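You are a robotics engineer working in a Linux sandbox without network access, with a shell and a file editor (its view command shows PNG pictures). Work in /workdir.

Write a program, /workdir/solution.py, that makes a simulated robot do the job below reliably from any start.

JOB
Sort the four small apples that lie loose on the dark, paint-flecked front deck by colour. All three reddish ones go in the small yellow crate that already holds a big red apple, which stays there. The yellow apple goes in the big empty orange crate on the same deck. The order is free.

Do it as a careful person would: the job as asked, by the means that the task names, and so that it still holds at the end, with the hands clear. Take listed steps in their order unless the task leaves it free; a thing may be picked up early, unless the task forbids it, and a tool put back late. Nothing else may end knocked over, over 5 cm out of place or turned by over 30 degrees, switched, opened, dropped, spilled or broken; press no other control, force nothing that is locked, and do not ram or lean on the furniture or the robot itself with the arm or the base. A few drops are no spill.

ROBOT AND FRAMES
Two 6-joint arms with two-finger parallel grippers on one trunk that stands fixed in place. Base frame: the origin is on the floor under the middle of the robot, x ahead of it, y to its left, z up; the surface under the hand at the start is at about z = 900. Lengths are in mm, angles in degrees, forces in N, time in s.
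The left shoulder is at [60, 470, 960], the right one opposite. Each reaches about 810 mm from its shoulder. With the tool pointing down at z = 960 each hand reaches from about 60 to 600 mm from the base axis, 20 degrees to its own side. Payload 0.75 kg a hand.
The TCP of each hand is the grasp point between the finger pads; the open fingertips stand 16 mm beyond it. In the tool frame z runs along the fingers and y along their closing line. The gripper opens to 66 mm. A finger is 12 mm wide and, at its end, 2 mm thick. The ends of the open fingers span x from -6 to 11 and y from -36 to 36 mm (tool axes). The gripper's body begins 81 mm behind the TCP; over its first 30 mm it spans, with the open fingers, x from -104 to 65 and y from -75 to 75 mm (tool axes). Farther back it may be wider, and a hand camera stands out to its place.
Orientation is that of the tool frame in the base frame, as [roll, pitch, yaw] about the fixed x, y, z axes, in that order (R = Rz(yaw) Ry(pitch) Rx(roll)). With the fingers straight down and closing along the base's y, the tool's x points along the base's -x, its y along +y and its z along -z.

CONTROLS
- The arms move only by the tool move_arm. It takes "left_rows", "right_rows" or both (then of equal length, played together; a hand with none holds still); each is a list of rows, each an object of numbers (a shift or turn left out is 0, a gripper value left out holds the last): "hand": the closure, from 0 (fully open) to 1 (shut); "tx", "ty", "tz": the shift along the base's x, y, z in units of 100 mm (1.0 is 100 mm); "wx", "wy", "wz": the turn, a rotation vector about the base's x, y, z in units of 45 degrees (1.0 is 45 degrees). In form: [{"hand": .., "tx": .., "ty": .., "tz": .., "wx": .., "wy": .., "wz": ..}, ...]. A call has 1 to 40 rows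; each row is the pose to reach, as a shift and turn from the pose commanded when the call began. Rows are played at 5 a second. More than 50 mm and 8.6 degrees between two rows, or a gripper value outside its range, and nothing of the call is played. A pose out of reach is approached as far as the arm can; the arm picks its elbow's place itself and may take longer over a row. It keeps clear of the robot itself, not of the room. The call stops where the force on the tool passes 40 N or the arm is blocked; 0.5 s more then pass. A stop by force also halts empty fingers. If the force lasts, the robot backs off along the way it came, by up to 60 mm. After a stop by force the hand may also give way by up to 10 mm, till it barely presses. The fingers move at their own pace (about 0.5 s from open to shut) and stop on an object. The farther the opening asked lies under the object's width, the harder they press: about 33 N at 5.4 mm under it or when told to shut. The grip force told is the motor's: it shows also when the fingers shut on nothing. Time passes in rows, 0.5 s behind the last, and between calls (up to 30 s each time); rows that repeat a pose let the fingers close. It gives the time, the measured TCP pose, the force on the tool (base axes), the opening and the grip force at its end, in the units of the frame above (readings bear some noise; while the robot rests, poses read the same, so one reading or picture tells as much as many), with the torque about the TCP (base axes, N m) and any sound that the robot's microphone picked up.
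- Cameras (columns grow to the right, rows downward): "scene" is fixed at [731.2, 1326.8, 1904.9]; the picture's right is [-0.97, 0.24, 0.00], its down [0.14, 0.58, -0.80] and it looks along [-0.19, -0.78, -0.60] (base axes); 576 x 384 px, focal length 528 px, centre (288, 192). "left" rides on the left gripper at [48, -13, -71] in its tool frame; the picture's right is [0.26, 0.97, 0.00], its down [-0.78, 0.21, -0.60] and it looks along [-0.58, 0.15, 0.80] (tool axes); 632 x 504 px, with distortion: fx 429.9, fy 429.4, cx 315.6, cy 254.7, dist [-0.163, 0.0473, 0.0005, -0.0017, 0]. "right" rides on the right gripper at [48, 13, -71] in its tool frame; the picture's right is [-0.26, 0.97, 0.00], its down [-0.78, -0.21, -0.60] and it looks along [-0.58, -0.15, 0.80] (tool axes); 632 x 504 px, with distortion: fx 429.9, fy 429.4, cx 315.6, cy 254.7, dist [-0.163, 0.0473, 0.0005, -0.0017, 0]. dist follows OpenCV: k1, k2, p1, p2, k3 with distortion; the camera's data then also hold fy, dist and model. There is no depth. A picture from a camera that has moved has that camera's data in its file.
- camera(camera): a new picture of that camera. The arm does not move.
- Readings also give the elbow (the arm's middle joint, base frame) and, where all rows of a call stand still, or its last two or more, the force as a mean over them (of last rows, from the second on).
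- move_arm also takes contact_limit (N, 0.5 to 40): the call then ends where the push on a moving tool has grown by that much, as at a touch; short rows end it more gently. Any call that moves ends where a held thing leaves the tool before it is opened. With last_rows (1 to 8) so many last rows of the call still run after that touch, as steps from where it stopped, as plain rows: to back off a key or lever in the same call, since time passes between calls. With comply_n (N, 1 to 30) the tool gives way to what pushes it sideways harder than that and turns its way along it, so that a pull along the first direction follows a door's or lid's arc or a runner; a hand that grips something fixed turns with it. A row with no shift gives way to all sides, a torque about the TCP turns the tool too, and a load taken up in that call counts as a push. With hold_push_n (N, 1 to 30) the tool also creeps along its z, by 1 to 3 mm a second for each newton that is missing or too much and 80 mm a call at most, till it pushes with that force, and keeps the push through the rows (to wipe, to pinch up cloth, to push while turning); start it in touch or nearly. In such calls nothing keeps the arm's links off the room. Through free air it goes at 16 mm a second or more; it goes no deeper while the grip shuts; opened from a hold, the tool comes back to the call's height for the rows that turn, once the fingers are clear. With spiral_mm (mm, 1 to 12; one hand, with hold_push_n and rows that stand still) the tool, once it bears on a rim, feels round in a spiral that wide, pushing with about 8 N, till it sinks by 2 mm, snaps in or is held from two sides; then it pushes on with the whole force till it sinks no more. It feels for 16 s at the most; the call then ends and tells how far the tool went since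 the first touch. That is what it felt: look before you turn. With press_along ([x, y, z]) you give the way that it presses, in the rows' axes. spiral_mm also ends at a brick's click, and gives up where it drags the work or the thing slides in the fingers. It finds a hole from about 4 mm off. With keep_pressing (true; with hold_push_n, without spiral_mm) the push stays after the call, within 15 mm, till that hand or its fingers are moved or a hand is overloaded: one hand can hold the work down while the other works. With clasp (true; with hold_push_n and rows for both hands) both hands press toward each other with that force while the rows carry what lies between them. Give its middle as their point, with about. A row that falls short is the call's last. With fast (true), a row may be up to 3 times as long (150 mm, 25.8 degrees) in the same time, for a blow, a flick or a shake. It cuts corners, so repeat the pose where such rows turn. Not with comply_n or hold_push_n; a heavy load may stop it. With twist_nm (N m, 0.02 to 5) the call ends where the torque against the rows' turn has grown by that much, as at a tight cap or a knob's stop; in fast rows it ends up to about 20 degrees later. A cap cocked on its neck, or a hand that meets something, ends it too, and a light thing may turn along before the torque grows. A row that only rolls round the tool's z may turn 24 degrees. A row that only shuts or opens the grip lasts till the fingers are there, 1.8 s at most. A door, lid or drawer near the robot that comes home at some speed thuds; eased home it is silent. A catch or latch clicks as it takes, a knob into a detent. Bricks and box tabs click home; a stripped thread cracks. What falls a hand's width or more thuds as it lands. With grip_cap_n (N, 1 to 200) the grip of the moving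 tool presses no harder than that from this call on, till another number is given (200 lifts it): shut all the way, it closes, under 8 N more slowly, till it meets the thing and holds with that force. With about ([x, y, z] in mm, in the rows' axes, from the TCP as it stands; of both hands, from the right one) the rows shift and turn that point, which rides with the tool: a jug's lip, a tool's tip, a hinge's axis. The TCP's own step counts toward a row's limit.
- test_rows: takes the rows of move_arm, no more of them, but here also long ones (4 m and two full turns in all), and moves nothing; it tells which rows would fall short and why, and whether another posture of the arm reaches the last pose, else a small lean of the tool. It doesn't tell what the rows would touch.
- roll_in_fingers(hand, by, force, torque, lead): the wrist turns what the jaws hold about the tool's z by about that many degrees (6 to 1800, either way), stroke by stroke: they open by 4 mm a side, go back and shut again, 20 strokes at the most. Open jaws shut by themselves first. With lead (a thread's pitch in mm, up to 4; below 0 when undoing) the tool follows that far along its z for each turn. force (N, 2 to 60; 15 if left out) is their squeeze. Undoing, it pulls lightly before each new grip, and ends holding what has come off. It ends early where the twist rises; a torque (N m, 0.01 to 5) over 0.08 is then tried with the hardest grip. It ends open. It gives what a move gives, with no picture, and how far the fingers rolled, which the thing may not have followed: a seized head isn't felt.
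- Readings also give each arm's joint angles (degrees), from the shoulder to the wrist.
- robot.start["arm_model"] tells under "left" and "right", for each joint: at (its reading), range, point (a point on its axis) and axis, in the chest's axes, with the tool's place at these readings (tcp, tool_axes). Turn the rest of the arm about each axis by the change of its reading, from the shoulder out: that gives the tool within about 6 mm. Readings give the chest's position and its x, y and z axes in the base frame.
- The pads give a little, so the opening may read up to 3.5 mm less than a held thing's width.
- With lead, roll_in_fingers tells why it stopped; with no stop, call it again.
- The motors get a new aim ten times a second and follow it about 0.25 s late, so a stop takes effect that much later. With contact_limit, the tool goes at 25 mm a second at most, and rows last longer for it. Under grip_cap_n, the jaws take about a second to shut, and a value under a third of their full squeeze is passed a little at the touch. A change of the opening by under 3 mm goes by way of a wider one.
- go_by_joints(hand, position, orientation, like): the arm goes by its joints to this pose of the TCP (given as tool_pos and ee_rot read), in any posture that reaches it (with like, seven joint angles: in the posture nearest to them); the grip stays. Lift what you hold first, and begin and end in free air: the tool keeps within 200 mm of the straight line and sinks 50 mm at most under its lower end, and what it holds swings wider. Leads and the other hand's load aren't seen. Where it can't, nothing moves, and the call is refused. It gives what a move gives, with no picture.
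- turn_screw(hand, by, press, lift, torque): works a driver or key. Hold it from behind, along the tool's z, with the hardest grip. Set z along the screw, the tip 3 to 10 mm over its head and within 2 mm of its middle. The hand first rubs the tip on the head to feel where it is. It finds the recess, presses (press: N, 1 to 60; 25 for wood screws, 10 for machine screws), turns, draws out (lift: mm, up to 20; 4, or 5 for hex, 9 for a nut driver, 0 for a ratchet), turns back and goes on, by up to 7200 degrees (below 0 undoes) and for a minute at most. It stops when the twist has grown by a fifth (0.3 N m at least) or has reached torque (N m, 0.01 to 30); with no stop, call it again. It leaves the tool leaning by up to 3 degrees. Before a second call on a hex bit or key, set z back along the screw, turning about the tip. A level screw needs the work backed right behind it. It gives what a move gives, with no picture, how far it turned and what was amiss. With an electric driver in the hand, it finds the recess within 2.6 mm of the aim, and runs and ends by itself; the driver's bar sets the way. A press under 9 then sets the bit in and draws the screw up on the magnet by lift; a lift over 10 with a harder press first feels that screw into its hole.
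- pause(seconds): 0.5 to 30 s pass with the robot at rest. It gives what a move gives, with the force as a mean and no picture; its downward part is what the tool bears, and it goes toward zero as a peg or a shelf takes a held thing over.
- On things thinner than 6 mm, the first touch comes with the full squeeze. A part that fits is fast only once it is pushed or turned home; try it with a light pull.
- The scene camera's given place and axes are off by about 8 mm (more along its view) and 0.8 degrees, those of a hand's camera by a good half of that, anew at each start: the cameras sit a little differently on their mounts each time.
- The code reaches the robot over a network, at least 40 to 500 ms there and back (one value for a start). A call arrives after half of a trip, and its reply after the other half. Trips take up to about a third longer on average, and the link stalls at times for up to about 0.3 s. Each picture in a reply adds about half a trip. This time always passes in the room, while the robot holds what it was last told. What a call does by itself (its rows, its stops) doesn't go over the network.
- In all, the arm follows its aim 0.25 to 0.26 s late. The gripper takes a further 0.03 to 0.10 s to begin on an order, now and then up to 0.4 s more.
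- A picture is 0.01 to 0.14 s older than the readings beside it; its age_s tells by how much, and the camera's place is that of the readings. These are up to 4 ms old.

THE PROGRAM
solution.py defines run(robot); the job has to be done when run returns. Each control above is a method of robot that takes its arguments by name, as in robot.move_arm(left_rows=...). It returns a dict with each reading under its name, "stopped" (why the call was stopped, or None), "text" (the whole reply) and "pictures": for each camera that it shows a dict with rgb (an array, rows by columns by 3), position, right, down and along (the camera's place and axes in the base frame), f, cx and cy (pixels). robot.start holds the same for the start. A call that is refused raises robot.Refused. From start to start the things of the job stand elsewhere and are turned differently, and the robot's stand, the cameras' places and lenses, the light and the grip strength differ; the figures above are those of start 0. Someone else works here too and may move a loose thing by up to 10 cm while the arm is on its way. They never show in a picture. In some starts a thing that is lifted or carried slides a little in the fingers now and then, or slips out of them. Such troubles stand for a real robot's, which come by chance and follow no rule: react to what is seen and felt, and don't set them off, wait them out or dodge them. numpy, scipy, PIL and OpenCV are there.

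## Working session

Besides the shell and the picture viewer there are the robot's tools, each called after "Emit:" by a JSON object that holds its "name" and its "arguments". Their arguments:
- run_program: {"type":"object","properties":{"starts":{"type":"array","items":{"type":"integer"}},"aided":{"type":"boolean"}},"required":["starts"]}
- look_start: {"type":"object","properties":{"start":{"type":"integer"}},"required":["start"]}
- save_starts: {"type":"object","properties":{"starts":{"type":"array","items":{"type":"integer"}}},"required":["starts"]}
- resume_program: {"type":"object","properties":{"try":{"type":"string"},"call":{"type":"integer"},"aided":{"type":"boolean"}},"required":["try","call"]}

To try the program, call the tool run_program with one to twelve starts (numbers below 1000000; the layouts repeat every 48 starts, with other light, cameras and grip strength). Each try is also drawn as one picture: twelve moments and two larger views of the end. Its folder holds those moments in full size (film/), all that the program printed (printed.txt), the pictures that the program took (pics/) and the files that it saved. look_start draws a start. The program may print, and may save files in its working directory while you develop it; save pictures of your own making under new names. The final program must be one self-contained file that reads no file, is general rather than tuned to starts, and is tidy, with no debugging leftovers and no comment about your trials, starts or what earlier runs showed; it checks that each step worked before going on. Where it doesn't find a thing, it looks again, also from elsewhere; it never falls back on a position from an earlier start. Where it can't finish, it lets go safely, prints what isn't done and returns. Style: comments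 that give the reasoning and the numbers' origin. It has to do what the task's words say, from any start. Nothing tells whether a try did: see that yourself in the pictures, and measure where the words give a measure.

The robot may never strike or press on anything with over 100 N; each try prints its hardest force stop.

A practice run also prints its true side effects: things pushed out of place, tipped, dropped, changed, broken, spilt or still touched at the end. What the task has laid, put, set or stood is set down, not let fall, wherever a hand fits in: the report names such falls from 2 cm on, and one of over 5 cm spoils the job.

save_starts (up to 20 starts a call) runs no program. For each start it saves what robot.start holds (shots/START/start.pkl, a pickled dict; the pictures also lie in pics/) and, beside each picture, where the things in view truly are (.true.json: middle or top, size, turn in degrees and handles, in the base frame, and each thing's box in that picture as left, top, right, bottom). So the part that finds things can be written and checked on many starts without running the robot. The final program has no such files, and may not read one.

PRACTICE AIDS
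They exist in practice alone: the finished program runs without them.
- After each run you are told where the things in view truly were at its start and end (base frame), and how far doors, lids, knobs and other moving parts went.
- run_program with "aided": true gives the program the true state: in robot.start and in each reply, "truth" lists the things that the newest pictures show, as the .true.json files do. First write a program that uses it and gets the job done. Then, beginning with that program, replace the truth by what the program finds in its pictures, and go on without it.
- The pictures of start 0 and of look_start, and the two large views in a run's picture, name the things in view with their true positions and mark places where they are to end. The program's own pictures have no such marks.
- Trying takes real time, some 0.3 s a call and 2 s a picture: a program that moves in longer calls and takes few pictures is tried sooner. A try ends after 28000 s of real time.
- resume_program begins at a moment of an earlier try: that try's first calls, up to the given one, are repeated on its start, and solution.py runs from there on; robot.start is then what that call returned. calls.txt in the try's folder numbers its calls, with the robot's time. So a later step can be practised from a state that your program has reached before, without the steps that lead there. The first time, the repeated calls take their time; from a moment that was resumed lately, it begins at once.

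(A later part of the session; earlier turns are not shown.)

View /workdir/m_scene0.png

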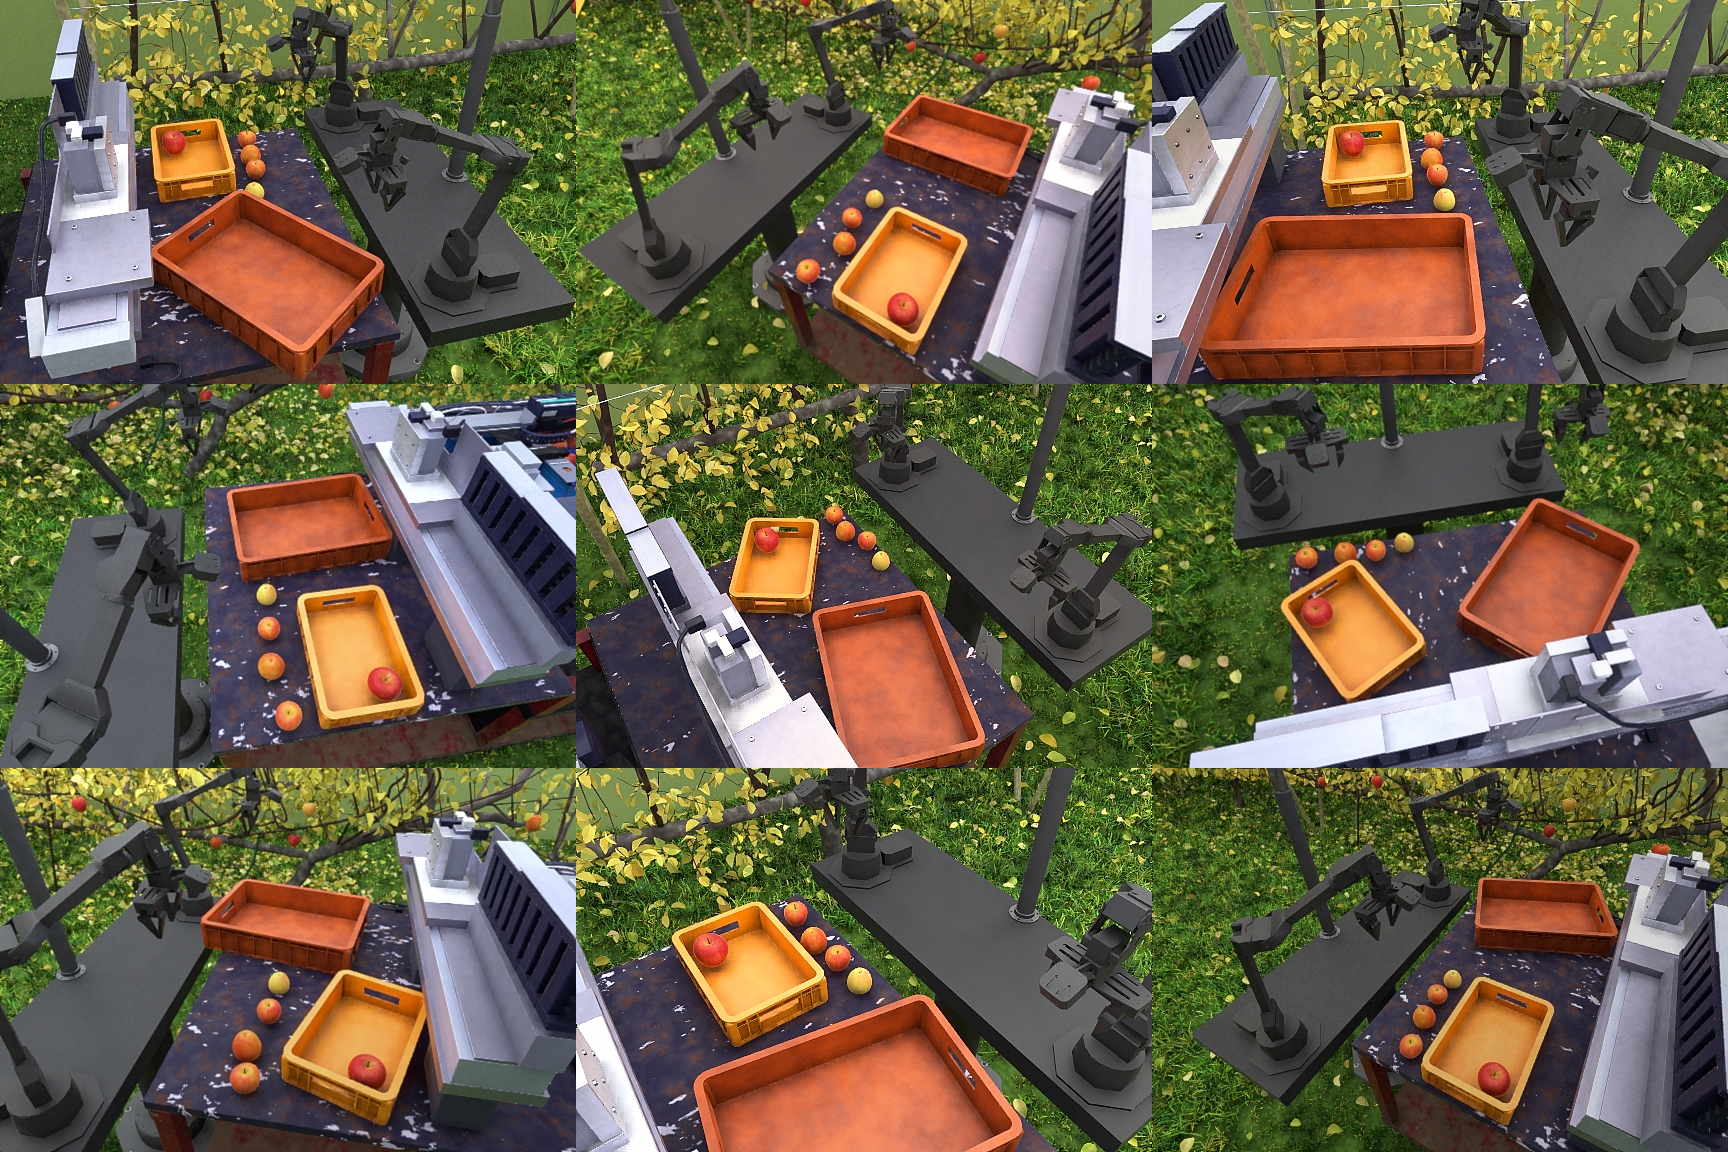

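View /workdir/m_right0.png

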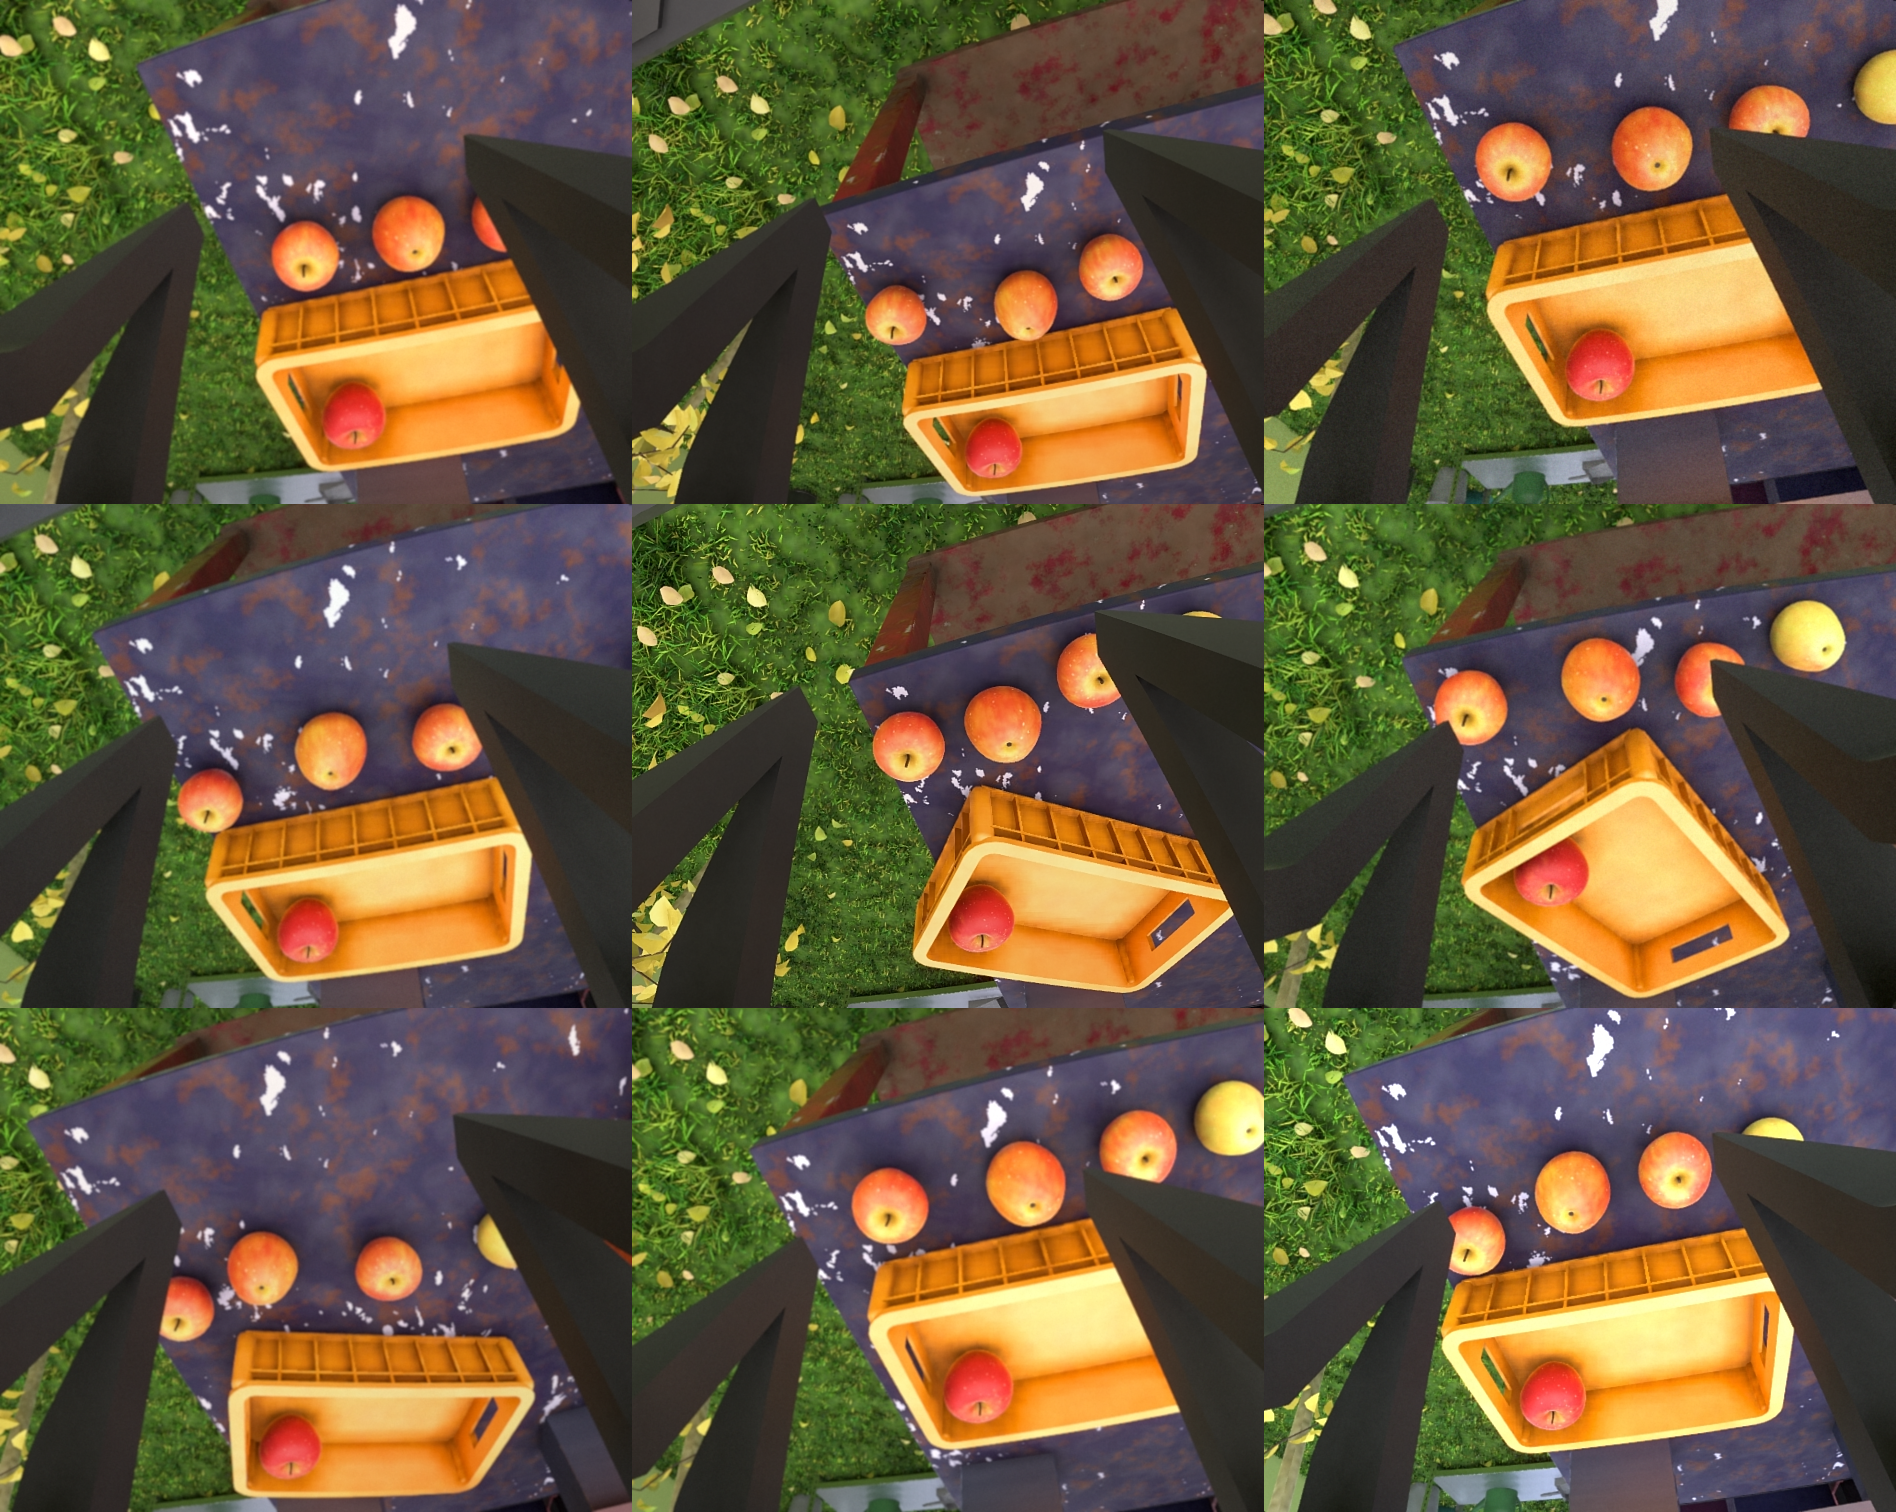

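```bash
cd /workdir; python3 -c "
import cv2,numpy as np
def c(s,x,y,w=130):
    im=cv2.imread(f'shots/{s}/pics/000_scene.png')[y:y+w,x:x+w]
    im=(255*(im/255.)**0.55).astype('uint8')
    return cv2.resize(im,(520,520),interpolation=cv2.INTER_CUBIC)
cv2.imwrite('g.png',np.vstack([np.hstack([c(2,325,120),c(7,446,160),c(3,105,120)]),np.hstack([c(6,95,50),c(5,105,0),c(0,330,95)])]))
"
```

```text
(no output)
```

View /workdir/g.png

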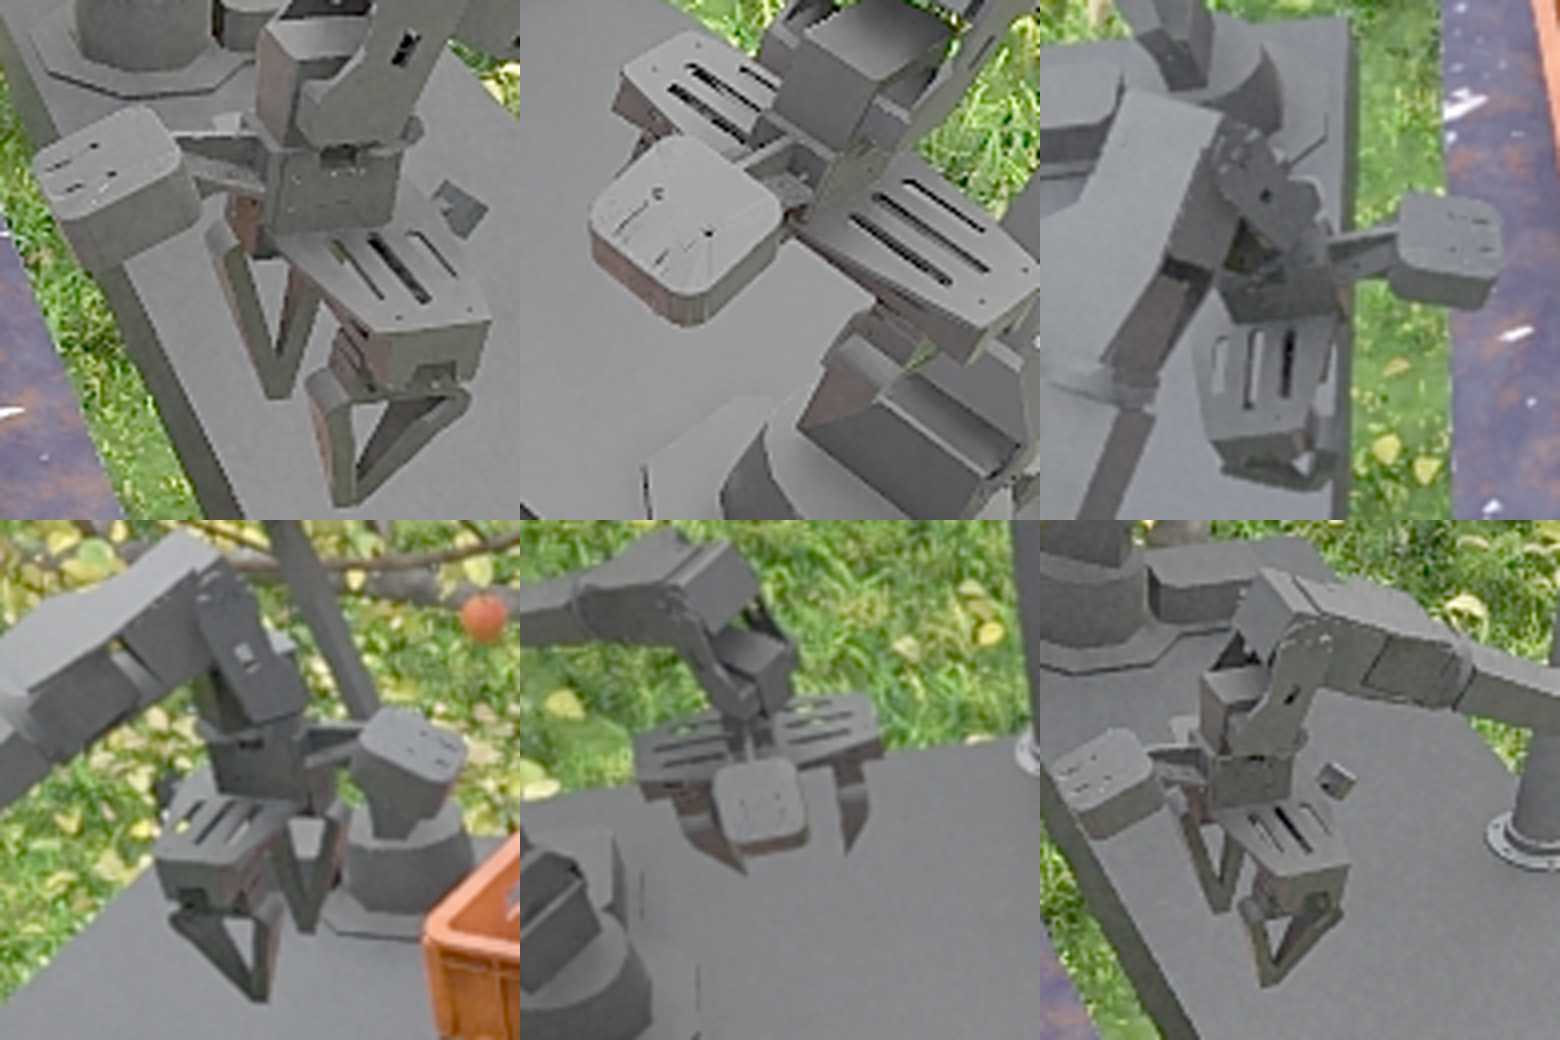

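View /workdir/m_scene1.png

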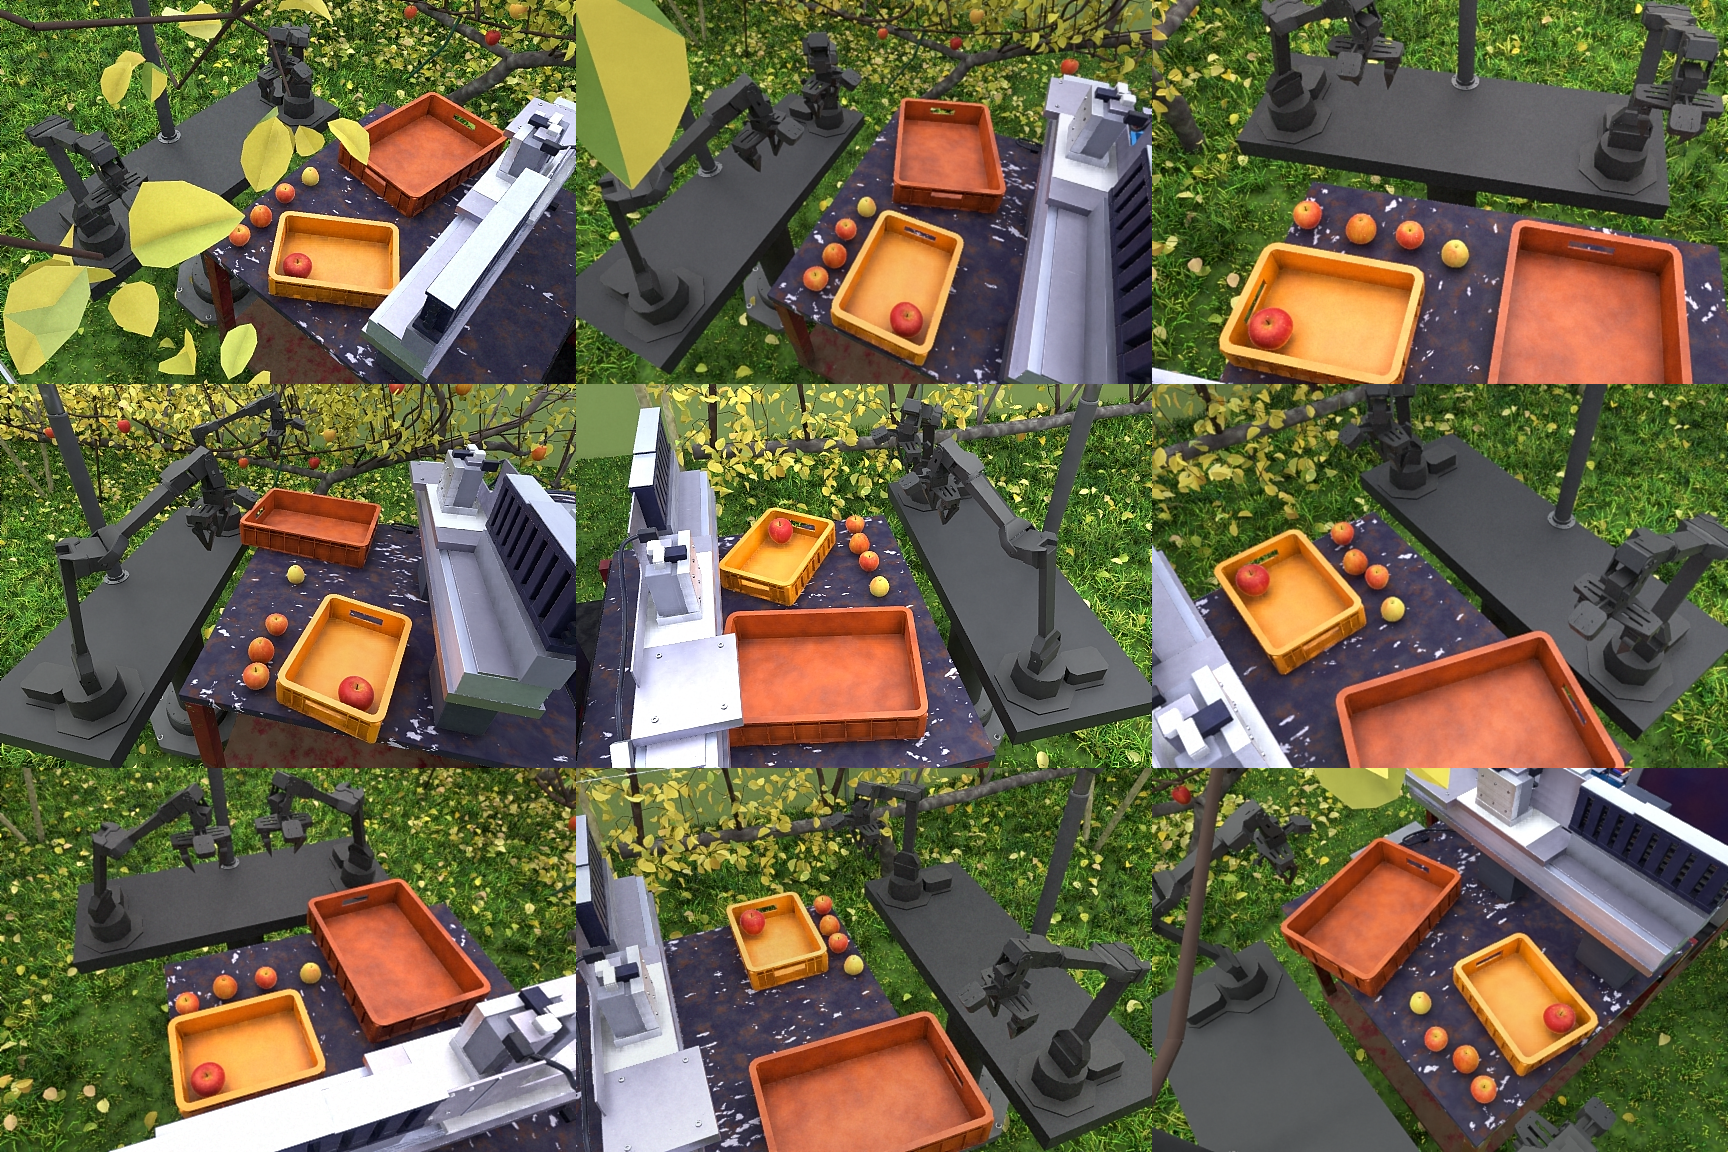

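```bash
mkdir -p /workdir/dev && cd /workdir && cat > dev/base.py <<'E'
import pickle, numpy as np, cv2
from scipy.spatial.transform import Rotation as Rot
DOWN=np.diag([-1.,1.,-1.])
def rv(v): return Rot.from_rotvec(np.radians(v)).as_matrix()
def ori(yaw,tilt=0,tdir=0):
    a=np.radians(tdir)
    return rv(np.array([np.sin(a),-np.cos(a),0])*tilt)@rv([0,0,yaw])@DOWN
class X:
    def __init__(s,robot): s.r=robot; s.last=robot.start; s.log=[('start',{},robot.start)]
    def call(s,name,**k):
        o=getattr(s.r,name)(**k); s.log.append((name,k,o))
        if 'left_tool_pos' in o: s.last=o
        return o
    def pose(s,h): return np.array(s.last[h+'_tool_pos']),Rot.from_euler('xyz',s.last[h+'_ee_rot'],degrees=True).as_matrix()
    def go(s,h,p,R=None,step=30,hold=1,**k):
        p0,R0=s.pose(h); d=np.array(p,float)-p0
        w=np.zeros(3) if R is None else np.degrees(Rot.from_matrix(R@R0.T).as_rotvec())
        o=s.rel(h,d,w,step,hold,**k)
        p1,R1=s.pose(h)
        print(h,'go',np.round(p,1),'err',np.round(p1-p,1),'' if R is None else np.round(np.degrees(Rot.from_matrix(R1@R.T).as_rotvec()),1),'F',o[h+'_ft_force'],'t',o['time_s'],o['stopped'])
        return o
    def rel(s,h,d,w=(0,0,0),step=30,hold=1,hand=None,**k):
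        d=np.array(d,float);w=np.array(w,float)
        n=int(max(1,np.ceil(np.linalg.norm(d)/step),np.ceil(np.linalg.norm(w)/7)))
        rows=[dict(zip(['tx','ty','tz','wx','wy','wz'],map(float,np.r_[d/100,w/45]*min(1,(i+1)/n)))) for i in range(n+hold)]
        if hand is not None:
            for r in rows: r['hand']=hand
        return s.call('move_arm',**{h+'_rows':rows},**k)
    def cam(s,c): return s.call('camera',camera=c)
    def save(s): pickle.dump(s.log,open('log.pkl','wb'))
E
cat > dev/e1.py <<'E'
def run(robot):
    x=X(robot)
    try:
        o=x.go('right',[330,-80,1130],ori(0)); print(o['text'],list(o),list(o['pictures']))
        x.go('right',[330,-80,1130],ori(0))
        x.go('left',[300,170,1200],ori(-75,55,-75))
        x.go('left',[300,170,1200],ori(-75,55,-75))
        o=x.cam('left'); print(o['text'],list(o))
        for yaw in (45,90,135,180):
            x.go('right',[330,-80,1130],ori(yaw));x.go('right',[330,-80,1130],ori(yaw))
            x.cam('left');x.cam('right')
        x.go('right',[330,-80,1130],ori(45))
        for yaw in (-45,-90):
            x.go('right',[330,-80,1130],ori(yaw));x.go('right',[330,-80,1130],ori(yaw))
            x.cam('left');x.cam('right')
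        x.go('right',[450,-160,1080],ori(0))
        for hand in (.25,.5,.75,1,0):
            o=x.rel('right',[0,0,0],hand=hand,hold=3);print(hand,o['right_opening'],o['right_finger_force']);x.cam('right')
        for ax in range(3):
            for sg in (1,-1,-1,1):
                for i in range(3):
                    d=np.zeros(3);d[ax]=2*sg
                    o=x.rel('right',d,hold=0);print(d,o['right_tool_pos'],o['right_ee_rot'],o['right_ft_force'],o['right_joint angles'])
        o=x.call('test_rows',right_rows=[dict(tx=1.),dict(tx=2.)]);print(o)
    finally: x.save()
E
cat dev/base.py dev/e1.py > solution.py
```

```text
(no output)
```

Emit:
{"name": "run_program", "arguments": {"starts": [0], "aided": true}}

```text
start 0: the program ran to its end; ended at 86 s after 78 calls; force stops 0; side effects: none; picture: runs/002_start0/film.png
truly, at the start (base frame, mm): undersized apple middle [488.0, -71.0, 929.0], turned 29.0 degrees; yellow picking crate middle [685.0, -170.0, 942.0], turned 90.0 degrees; undersized apple middle [484.0, -260.0, 929.0], turned -157.0 degrees; undersized apple middle [490.0, -160.0, 931.0], turned 176.0 degrees; undersized apple middle [516.0, 41.0, 927.0], turned -10.0 degrees; crate middle [557.0, 407.0, 950.0], turned -53.0 degrees; apple middle [735.0, -271.0, 945.0], turned 90.0 degrees
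truly, at the end (base frame, mm): undersized apple middle [488.0, -71.0, 929.0], turned 29.0 degrees; yellow picking crate middle [685.0, -170.0, 942.0], turned 90.0 degrees; undersized apple middle [484.0, -260.0, 929.0], turned -157.0 degrees; undersized apple middle [490.0, -160.0, 931.0], turned 176.0 degrees; undersized apple middle [516.0, 41.0, 927.0], turned -10.0 degrees; crate middle [557.0, 407.0, 950.0], turned -53.0 degrees; apple middle [735.0, -271.0, 945.0], turned 90.0 degrees
.0] [36.9, 39.1, 0.0, 22.2, 3.0, 120.6, 38.5]
[ 0.  0. -2.] [448.6, -166.4, 1095.5] [179.3, -3.4, 179.9] [5.6, 4.0, 5.8] [36.9, 39.2, 0.0, 23.0, 3.0, 120.1, 38.5]
[ 0.  0. -2.] [449.5, -165.4, 1089.7] [179.6, -3.8, 179.9] [14.2, 10.7, 9.9] [36.9, 39.3, 0.0, 24.1, 3.0, 119.4, 38.5]
[ 0.  0. -2.] [451.1, -164.2, 1079.0] [-179.8, -4.6, 179.8] [25.1, 17.4, 12.6] [37.0, 39.3, 0.0, 26.4, 3.0, 118.1, 38.5]
[ 0.  0. -2.] [451.5, -163.9, 1074.9] [-179.7, -4.8, 179.7] [27.6, 20.1, 13.4] [37.0, 39.1, 0.0, 27.6, 3.0, 117.3, 38.5]
[ 0.  0. -2.] [451.7, -163.6, 1072.3] [-179.7, -4.8, 179.7] [27.9, 20.9, 12.5] [37.0, 38.7, 0.0, 28.9, 3.0, 116.5, 38.5]
[ 0.  0. -2.] [451.2, -163.6, 1071.3] [-179.8, -4.8, 179.6] [29.6, 21.0, 14.2] [37.0, 38.1, 0.0, 30.1, 3.0, 115.7, 38.5]
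[0. 0. 2.] [450.7, -164.1, 1074.3] [-179.9, -4.6, 179.7] [-4.6, -4.3, -10.0] [37.0, 38.1, 0.0, 29.6, 3.0, 116.1, 38.5]
[0. 0. 2.] [450.0, -164.6, 1080.6] [179.8, -4.2, 179.7] [-10.7, -9.9, -11.1] [37.0, 38.0, 0.0, 28.4, 3.0, 116.8, 38.5]
[0. 0. 2.] [448.9, -165.4, 1088.2] [179.5, -3.7, 179.8] [-16.4, -11.9, -13.5] [37.0, 38.0, 0.0, 26.9, 3.0, 117.8, 38.5]
{'stopped': None, 'text': 'right hand would fall short: row 1, 2 (row 1: the arm is stretched; short by 91.0 mm and 0.0 degrees; no clear posture reaches the last pose from here)', 'right hand would fall short': 'row 1, 2 (row 1: the arm is stretched; short by 91.0 mm and 0.0 degrees; no clear posture reaches the last pose from here)', 'truth': [{'name': 'undersized apple', 'centre': [488.0, -71.0, 929.0], 'size': [60.0, 60.0, 59.0], 'yaw': 29.0, 'tilt': 0, 'foot_top_z': [900.0, 959.0]}, {'name': 'yellow picking crate', 'centre': [685.0, -170.0, 942.0], 'size': [345.0, 245.0, 85.0], 'yaw': 90.0, 'tilt': 0, 'foot_top_z': [900.0, 985.0]}, {'name': 'undersized apple', 'centre': [484.0, -260.0, 929.0], 'size': [61.0, 63.0, 59.0], 'yaw': -157.0, 'tilt': 0, 'foot_top_z': [900.0, 959.0]}, {'name': 'undersized apple', 'centre': [490.0, -160.0, 931.0], 'size': [66.0, 67.0, 65.0], 'yaw': 176.0, 'tilt': 4, 'foot_top_z': [896.0, 967.0]}, {'name': 'undersized apple', 'centre': [516.0, 41.0, 927.0], 'size': [58.0, 59.0, 56.0], 'yaw': -10.0, 'tilt': 4, 'foot_top_z': [897.0, 958.0]}, {'name': 'crate', 'centre': [557.0, 407.0, 950.0], 'size': [490.0, 345.0, 100.0], 'yaw': -53.0, 'tilt': 0, 'foot_top_z': [900.0, 1000.0]}, {'name': 'apple', 'centre': [735.0, -271.0, 945.0], 'size': [80.0, 81.0, 75.0], 'yaw': 90.0, 'tilt': 0, 'foot_top_z': [907.0, 982.0]}], 'pictures': {}}
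```

```bash
cd /workdir/runs/002_start0; ls . pics | head -40; cut -c1-200 printed.txt; head -5 calls.txt | cut -c1-200
```

```text
.:
calls.txt
film
film.png
log.pkl
pics
printed.txt
solution.py

pics:
000_left.json
000_left.png
000_right.json
000_right.png
000_scene.json
000_scene.png
006_left.json
006_left.png
009_left.json
009_left.png
011_right.json
011_right.png
014_left.json
014_left.png
015_right.json
015_right.png
019_left.json
019_left.png
020_right.json
020_right.png
024_left.json
024_left.png
025_right.json
025_right.png
030_left.json
030_left.png
031_right.json
031_right.png
035_left.json
035_left.png
right go [ 330  -80 1130] err [-0.1 -2.8  1.2] [ 0.1 -0.2 -0.2] F [-1.9, -3.2, 0.4] t 2.1 None
time_s: 2.1
left_tool_pos: [300.9, 470.6, 1185.2]
left_ee_rot: [-180.0, -0.2, -180.0]
left_ft_force: [-2.9, -0.7, -4.8]
left_moment: [0.05, -0.32, 0.04]
left_opening: 66.0
left_finger_force: 0.0
left_joint angles: [-0.2, -17.4, 0.0, 83.6, 0.0, 114.1, -0.2]
left_elbow: [27.0, 470.0, 1264.0]
right_tool_pos: [329.9, -82.8, 1131.2]
right_ee_rot: [179.9, 0.2, 179.8]
right_ft_force: [-1.9, -3.2, 0.4]
right_moment: [-0.21, -0.02, 0.0]
right_opening: 66.0
right_finger_force: 0.0
right_joint angles: [55.2, 32.5, 0.0, 27.6, -0.1, 119.7, 55.3]
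right_elbow: [181.0, -297.0, 1181.1]
right joints allow a turn about the tool's z of: [120.0, -230.0]
chest position: [0.2, 0.2, 960.0]
chest axes: [[1.0, 0.0, 0.0], [0.0, 1.0, 0.0], [0.0, 0.0, 1.0]] ['stopped', 'text', 'time_s', 'left_tool_pos', 'left_ee_rot', 'left_ft_force', 'left_moment', 'left_opening', 'left_finger_force', 'left
right go [ 330  -80 1130] err [-0.4  0.9 -0.7] [-0.1  0.  -0.1] F [-14.5, -22.5, -16.9] t 3.2 None
left go [ 300  170 1200] err [-1.4  1.8  1.9] [-0.2 -0.1  0.1] F [0.0, 1.2, 6.5] t 6.6 None
left go [ 300  170 1200] err [ 0.  -0.1  0. ] [-0.2  0.   0. ] F [-0.6, 2.2, 5.0] t 7.7 None
taken ['stopped', 'text', 'taken', 'truth', 'pictures']
right go [ 330  -80 1130] err [-1.2  1.4 -1. ] [ 0.4  0.8 -0. ] F [-10.2, -14.2, -10.5] t 10.3 None
right go [ 330  -80 1130] err [ 0.  -0.7  0.4] [-0.1  0.3 -0.1] F [-11.2, -15.5, -11.9] t 11.4 None
right go [ 330  -80 1130] err [ 2.   1.8 -7.2] [-0.5  0.6  0.1] F [-9.3, -12.7, -13.6] t 14.3 None
right go [ 330  -80 1130] err [ 0.3  0.8 -1.7] [-0.1  0.5  0.2] F [12.0, 16.9, 13.2] t 15.4 None
right go [ 330  -80 1130] err [-2.3 -1.8  9.9] [ 1.2  0.8 -0.1] F [2.2, 3.3, 5.3] t 18.3 None
right go [ 330  -80 1130] err [ 3.8  1.7 -7.9] [-0.7  0.6 -0.4] F [10.9, 15.6, 12.4] t 19.4 None
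right go [ 330  -80 1130] err [-2.4 -0.1  0.9] [0.4 1.2 0.2] F [-10.3, -13.8, -13.2] t 22.2 None
right go [ 330  -80 1130] err [ 1.5 -0.3 -1.7] [-0.   0.4  0.1] F [12.4, 16.5, 13.3] t 23.4 None
right go [ 330  -80 1130] err [-2.  -3.5  4.6] [-2.3 -0.  37.6] F [-7.8, -13.4, -9.3] t 27.8 None
right go [ 330  -80 1130] err [-1.2  0.   0.3] [-1.7 -0.  -0. ] F [-8.8, -12.2, -8.3] t 32.6 None
right go [ 330  -80 1130] err [  3.7   4.9 -14.9] [-1.6  1.1 -0.2] F [9.8, 13.4, 5.2] t 34.3 None
right go [ 330  -80 1130] err [ 0.9 -0.9  3.1] [-1.4 -1.3  0.1] F [11.9, 17.1, 10.2] t 37.2 None
right go [ 330  -80 1130] err [-1.4  1.4 -1.3] [-0.5  0.2 -0. ] F [12.8, 19.0, 9.9] t 38.2 None
right go [ 450 -160 1080] err [-3.  -5.7 14.3] [ 1.   3.  -0.4] F [-0.4, -0.4, 3.5] t 42.2 None
0.25 49.9 0.2
0.5 33.0 0.1
0.75 16.9 0.0
1 0.0 26.2
0 65.6 0.0
[2. 0. 0.] [448.4, -165.3, 1094.0] [179.0, -3.2, 179.9] [-23.4, -16.3, -15.4] [37.0, 38.0, 0.0, 25.6, 3.1, 118.3, 38.5]
[2. 0. 0.] [449.9, -165.2, 1094.5] [179.1, -3.1, 179.9] [-20.6, -15.2, -13.3] [36.9, 39.2, 0.0, 23.3, 3.1, 119.5, 38.5]
[2. 0. 0.] [451.8, -165.3, 1094.1] [179.1, -3.1, 179.8] [-19.6, -14.1, -11.0] [36.8, 40.3, 0.0, 21.1, 3.1, 120.5, 38.5]
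[-2.  0.  0.] [453.5, -164.2, 1084.0] [179.8, -4.1, 179.8] [15.3, 12.5, 9.9] [36.8, 41.0, 0.0, 22.1, 3.1, 120.0, 38.5]
[-2.  0.  0.] [453.6, -163.9, 1077.2] [-179.7, -4.8, 179.7] [26.6, 18.3, 11.6] [36.8, 40.8, 0.0, 23.9, 3.1, 119.3, 38.5]
[-2.  0.  0.] [452.1, -164.4, 1077.2] [-179.7, -4.8, 179.7] [25.9, 19.0, 12.9] [36.9, 39.8, 0.0, 25.9, 3.1, 118.3, 38.5]
[-2.  0.  0.] [449.8, -163.9, 1076.8] [-179.7, -4.8, 179.8] [26.4, 20.1, 13.8] [37.0, 38.8, 0.0, 27.9, 3.1, 117.4, 38.5]
[-2.  0.  0.] [448.2, -164.9, 1077.2] [-179.8, -4.8, 179.8] [27.2, 19.8, 14.7] [37.1, 37.7, 0.0, 29.7, 3.1, 116.6, 38.5]
[-2.  0.  0.] [445.8, -164.6, 1077.2] [-179.8, -4.8, 179.9] [28.8, 20.2, 15.0] [37.3, 36.9, 0.0, 31.2, 3.1, 115.9, 38.6]
[2. 0. 0.] [445.8, -164.4, 1078.1] [-179.9, -4.7, 179.9] [-6.6, -4.7, -11.1] [37.3, 36.8, 0.0, 31.1, 3.1, 115.9, 38.6]
[2. 0. 0.] [445.6, -165.0, 1089.4] [179.4, -3.6, 180.0] [-17.3, -13.1, -14.1] [37.3, 36.8, 0.0, 28.8, 3.1, 116.9, 38.6]
[2. 0. 0.] [446.4, -165.1, 1093.7] [179.1, -3.2, 180.0] [-23.1, -16.0, -16.1] [37.2, 37.2, 0.0, 27.1, 3.0, 117.7, 38.5]
[0. 2. 0.] [446.7, -165.0, 1093.7] [179.1, -3.2, 180.0] [-22.3, -18.1, -14.9] [37.2, 37.4, 0.0, 26.7, 3.0, 117.9, 38.5]
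[0. 2. 0.] [448.6, -163.7, 1093.3] [179.1, -3.1, 179.9] [-21.5, -16.1, -15.0] [37.2, 38.7, 0.0, 24.3, 3.0, 118.9, 38.7]
[0. 2. 0.] [448.4, -162.3, 1093.3] [179.1, -3.1, 179.9] [-20.1, -16.0, -12.9] [37.3, 39.3, 0.0, 23.2, 3.0, 119.4, 38.9]
[ 0. -2.  0.] [448.3, -161.8, 1091.0] [179.3, -3.4, 179.8] [9.5, 7.0, 9.4] [37.4, 39.4, 0.0, 23.6, 3.0, 119.3, 39.0]
[ 0. -2.  0.] [448.9, -161.2, 1083.3] [179.8, -4.1, 179.8] [18.9, 14.8, 11.7] [37.4, 39.4, 0.0, 25.2, 3.0, 118.6, 39.0]
[ 0. -2.  0.] [450.1, -162.7, 1081.3] [180.0, -4.4, 179.8] [21.2, 16.7, 12.7] [37.2, 39.4, 0.0, 25.7, 3.0, 118.4, 38.7]
[ 0. -2.  0.] [450.6, -164.3, 1077.2] [-179.7, -4.8, 179.8] [26.6, 21.0, 13.3] [37.0, 39.0, 0.0, 27.3, 3.0, 117.7, 38.4]
[ 0. -2.  0.] [449.8, -165.5, 1076.8] [-179.8, -4.8, 179.8] [27.2, 22.1, 13.8] [36.9, 38.1, 0.0, 29.1, 3.0, 116.8, 38.3]
[ 0. -2.  0.] [450.2, -167.0, 1076.8] [-179.8, -4.8, 179.9] [27.8, 21.7, 13.8] [36.7, 37.8, 0.0, 29.6, 3.0, 116.6, 38.1]
[0. 2. 0.] [450.2, -167.1, 1076.9] [-179.8, -4.8, 179.9] [14.5, 11.2, 5.4] [36.7, 37.8, 0.0, 29.7, 3.0, 116.6, 38.1]
[0. 2. 0.] [450.2, -167.1, 1079.3] [180.0, -4.5, 179.9] [-8.4, -6.3, -12.0] [36.7, 37.7, 0.0, 29.2, 3.0, 116.7, 38.1]
[0. 2. 0.] [448.6, -166.7, 1090.5] [179.4, -3.6, 179.9] [-13.4, -9.9, -9.9] [36.9, 37.7, 0.0, 27.0, 3.0, 117.8, 38.3]
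[0. 0. 2.] [447.8, -167.1, 1096.4] [179.0, -3.1, 179.9] [-22.4, -17.2, -15.1] [36.9, 37.8, 0.0, 25.4, 3.0, 118.7, 38.4]
[0. 0. 2.] [447.6, -167.1, 1097.9] [179.1, -3.1, 180.0] [-21.7, -16.0, -13.6] [36.9, 38.3, 0.0, 24.2, 3.0, 119.5, 38.4]
[0. 0. 2.] [447.8, -167.3, 1100.1] [179.1, -3.1, 180.0] [-18.6, -15.5, -13.0] [36.9, 39.1, 0.0, 22.2, 3.0, 120.6, 38.5]
[ 0.  0. -2.] [448.6, -166.4, 1095.5] [179.3, -3.4, 179.9] [5.6, 4.0, 5.8] [36.9, 39.2, 0.0, 23.0, 3.0, 120.1, 38.5]
[ 0.  0. -2.] [449.5, -165.4, 1089.7] [179.6, -3.8, 179.9] [14.2, 10.7, 9.9] [36.9, 39.3, 0.0, 24.1, 3.0, 119.4, 38.5]
[ 0.  0. -2.] [451.1, -164.2, 1079.0] [-179.8, -4.6, 179.8] [25.1, 17.4, 12.6] [37.0, 39.3, 0.0, 26.4, 3.0, 118.1, 38.5]
[ 0.  0. -2.] [451.5, -163.9, 1074.9] [-179.7, -4.8, 179.7] [27.6, 20.1, 13.4] [37.0, 39.1, 0.0, 27.6, 3.0, 117.3, 38.5]
[ 0.  0. -2.] [451.7, -163.6, 1072.3] [-179.7, -4.8, 179.7] [27.9, 20.9, 12.5] [37.0, 38.7, 0.0, 28.9, 3.0, 116.5, 38.5]
[ 0.  0. -2.] [451.2, -163.6, 1071.3] [-179.8, -4.8, 179.6] [29.6, 21.0, 14.2] [37.0, 38.1, 0.0, 30.1, 3.0, 115.7, 38.5]
[0. 0. 2.] [450.7, -164.1, 1074.3] [-179.9, -4.6, 179.7] [-4.6, -4.3, -10.0] [37.0, 38.1, 0.0, 29.6, 3.0, 116.1, 38.5]
[0. 0. 2.] [450.0, -164.6, 1080.6] [179.8, -4.2, 179.7] [-10.7, -9.9, -11.1] [37.0, 38.0, 0.0, 28.4, 3.0, 116.8, 38.5]
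[0. 0. 2.] [448.9, -165.4, 1088.2] [179.5, -3.7, 179.8] [-16.4, -11.9, -13.5] [37.0, 38.0, 0.0, 26.9, 3.0, 117.8, 38.5]
{'stopped': None, 'text': 'right hand would fall short: row 1, 2 (row 1: the arm is stretched; short by 91.0 mm and 0.0 degrees; no clear posture reaches the last pose from here)', 'right hand would f
1 2.1 s move_arm
2 3.2 s move_arm
3 6.6 s move_arm
4 7.7 s move_arm
5 7.9 s camera
```

```bash
cd /workdir; python3 -c "
import cv2,numpy as np
ims=[cv2.imread(f'runs/002_start0/pics/{n:03d}_left.png') for n in (6,9,14,19,24,35)]
im=np.vstack([np.hstack(ims[:3]),np.hstack(ims[3:])])
cv2.imwrite('g.png',(255*(im/255.)**0.6).astype('uint8'))
import pickle
L=pickle.load(open('runs/002_start0/log.pkl','rb'))
print([(n,list(o['pictures'])) for n,k,o in L[:8]]); print(list(L[1][2]))
"; ls runs/002_start0/pics | grep png | tr '\n' ' '
```

```text
[('start', ['scene', 'right', 'left']), ('move_arm', []), ('move_arm', []), ('move_arm', []), ('move_arm', []), ('camera', ['left']), ('move_arm', []), ('move_arm', [])]
['stopped', 'text', 'time_s', 'left_tool_pos', 'left_ee_rot', 'left_ft_force', 'left_moment', 'left_opening', 'left_finger_force', 'left_joint angles', 'left_elbow', 'right_tool_pos', 'right_ee_rot', 'right_ft_force', 'right_moment', 'right_opening', 'right_finger_force', 'right_joint angles', 'right_elbow', "right joints allow a turn about the tool's z of", 'chest position', 'chest axes', 'truth', 'pictures']
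000_left.png 000_right.png 000_scene.png 006_left.png 009_left.png 011_right.png 014_left.png 015_right.png 019_left.png 020_right.png 024_left.png 025_right.png 030_left.png 031_right.png 035_left.png 036_right.png 040_right.png 042_right.png 044_right.png 047_right.png 049_right.png 
```

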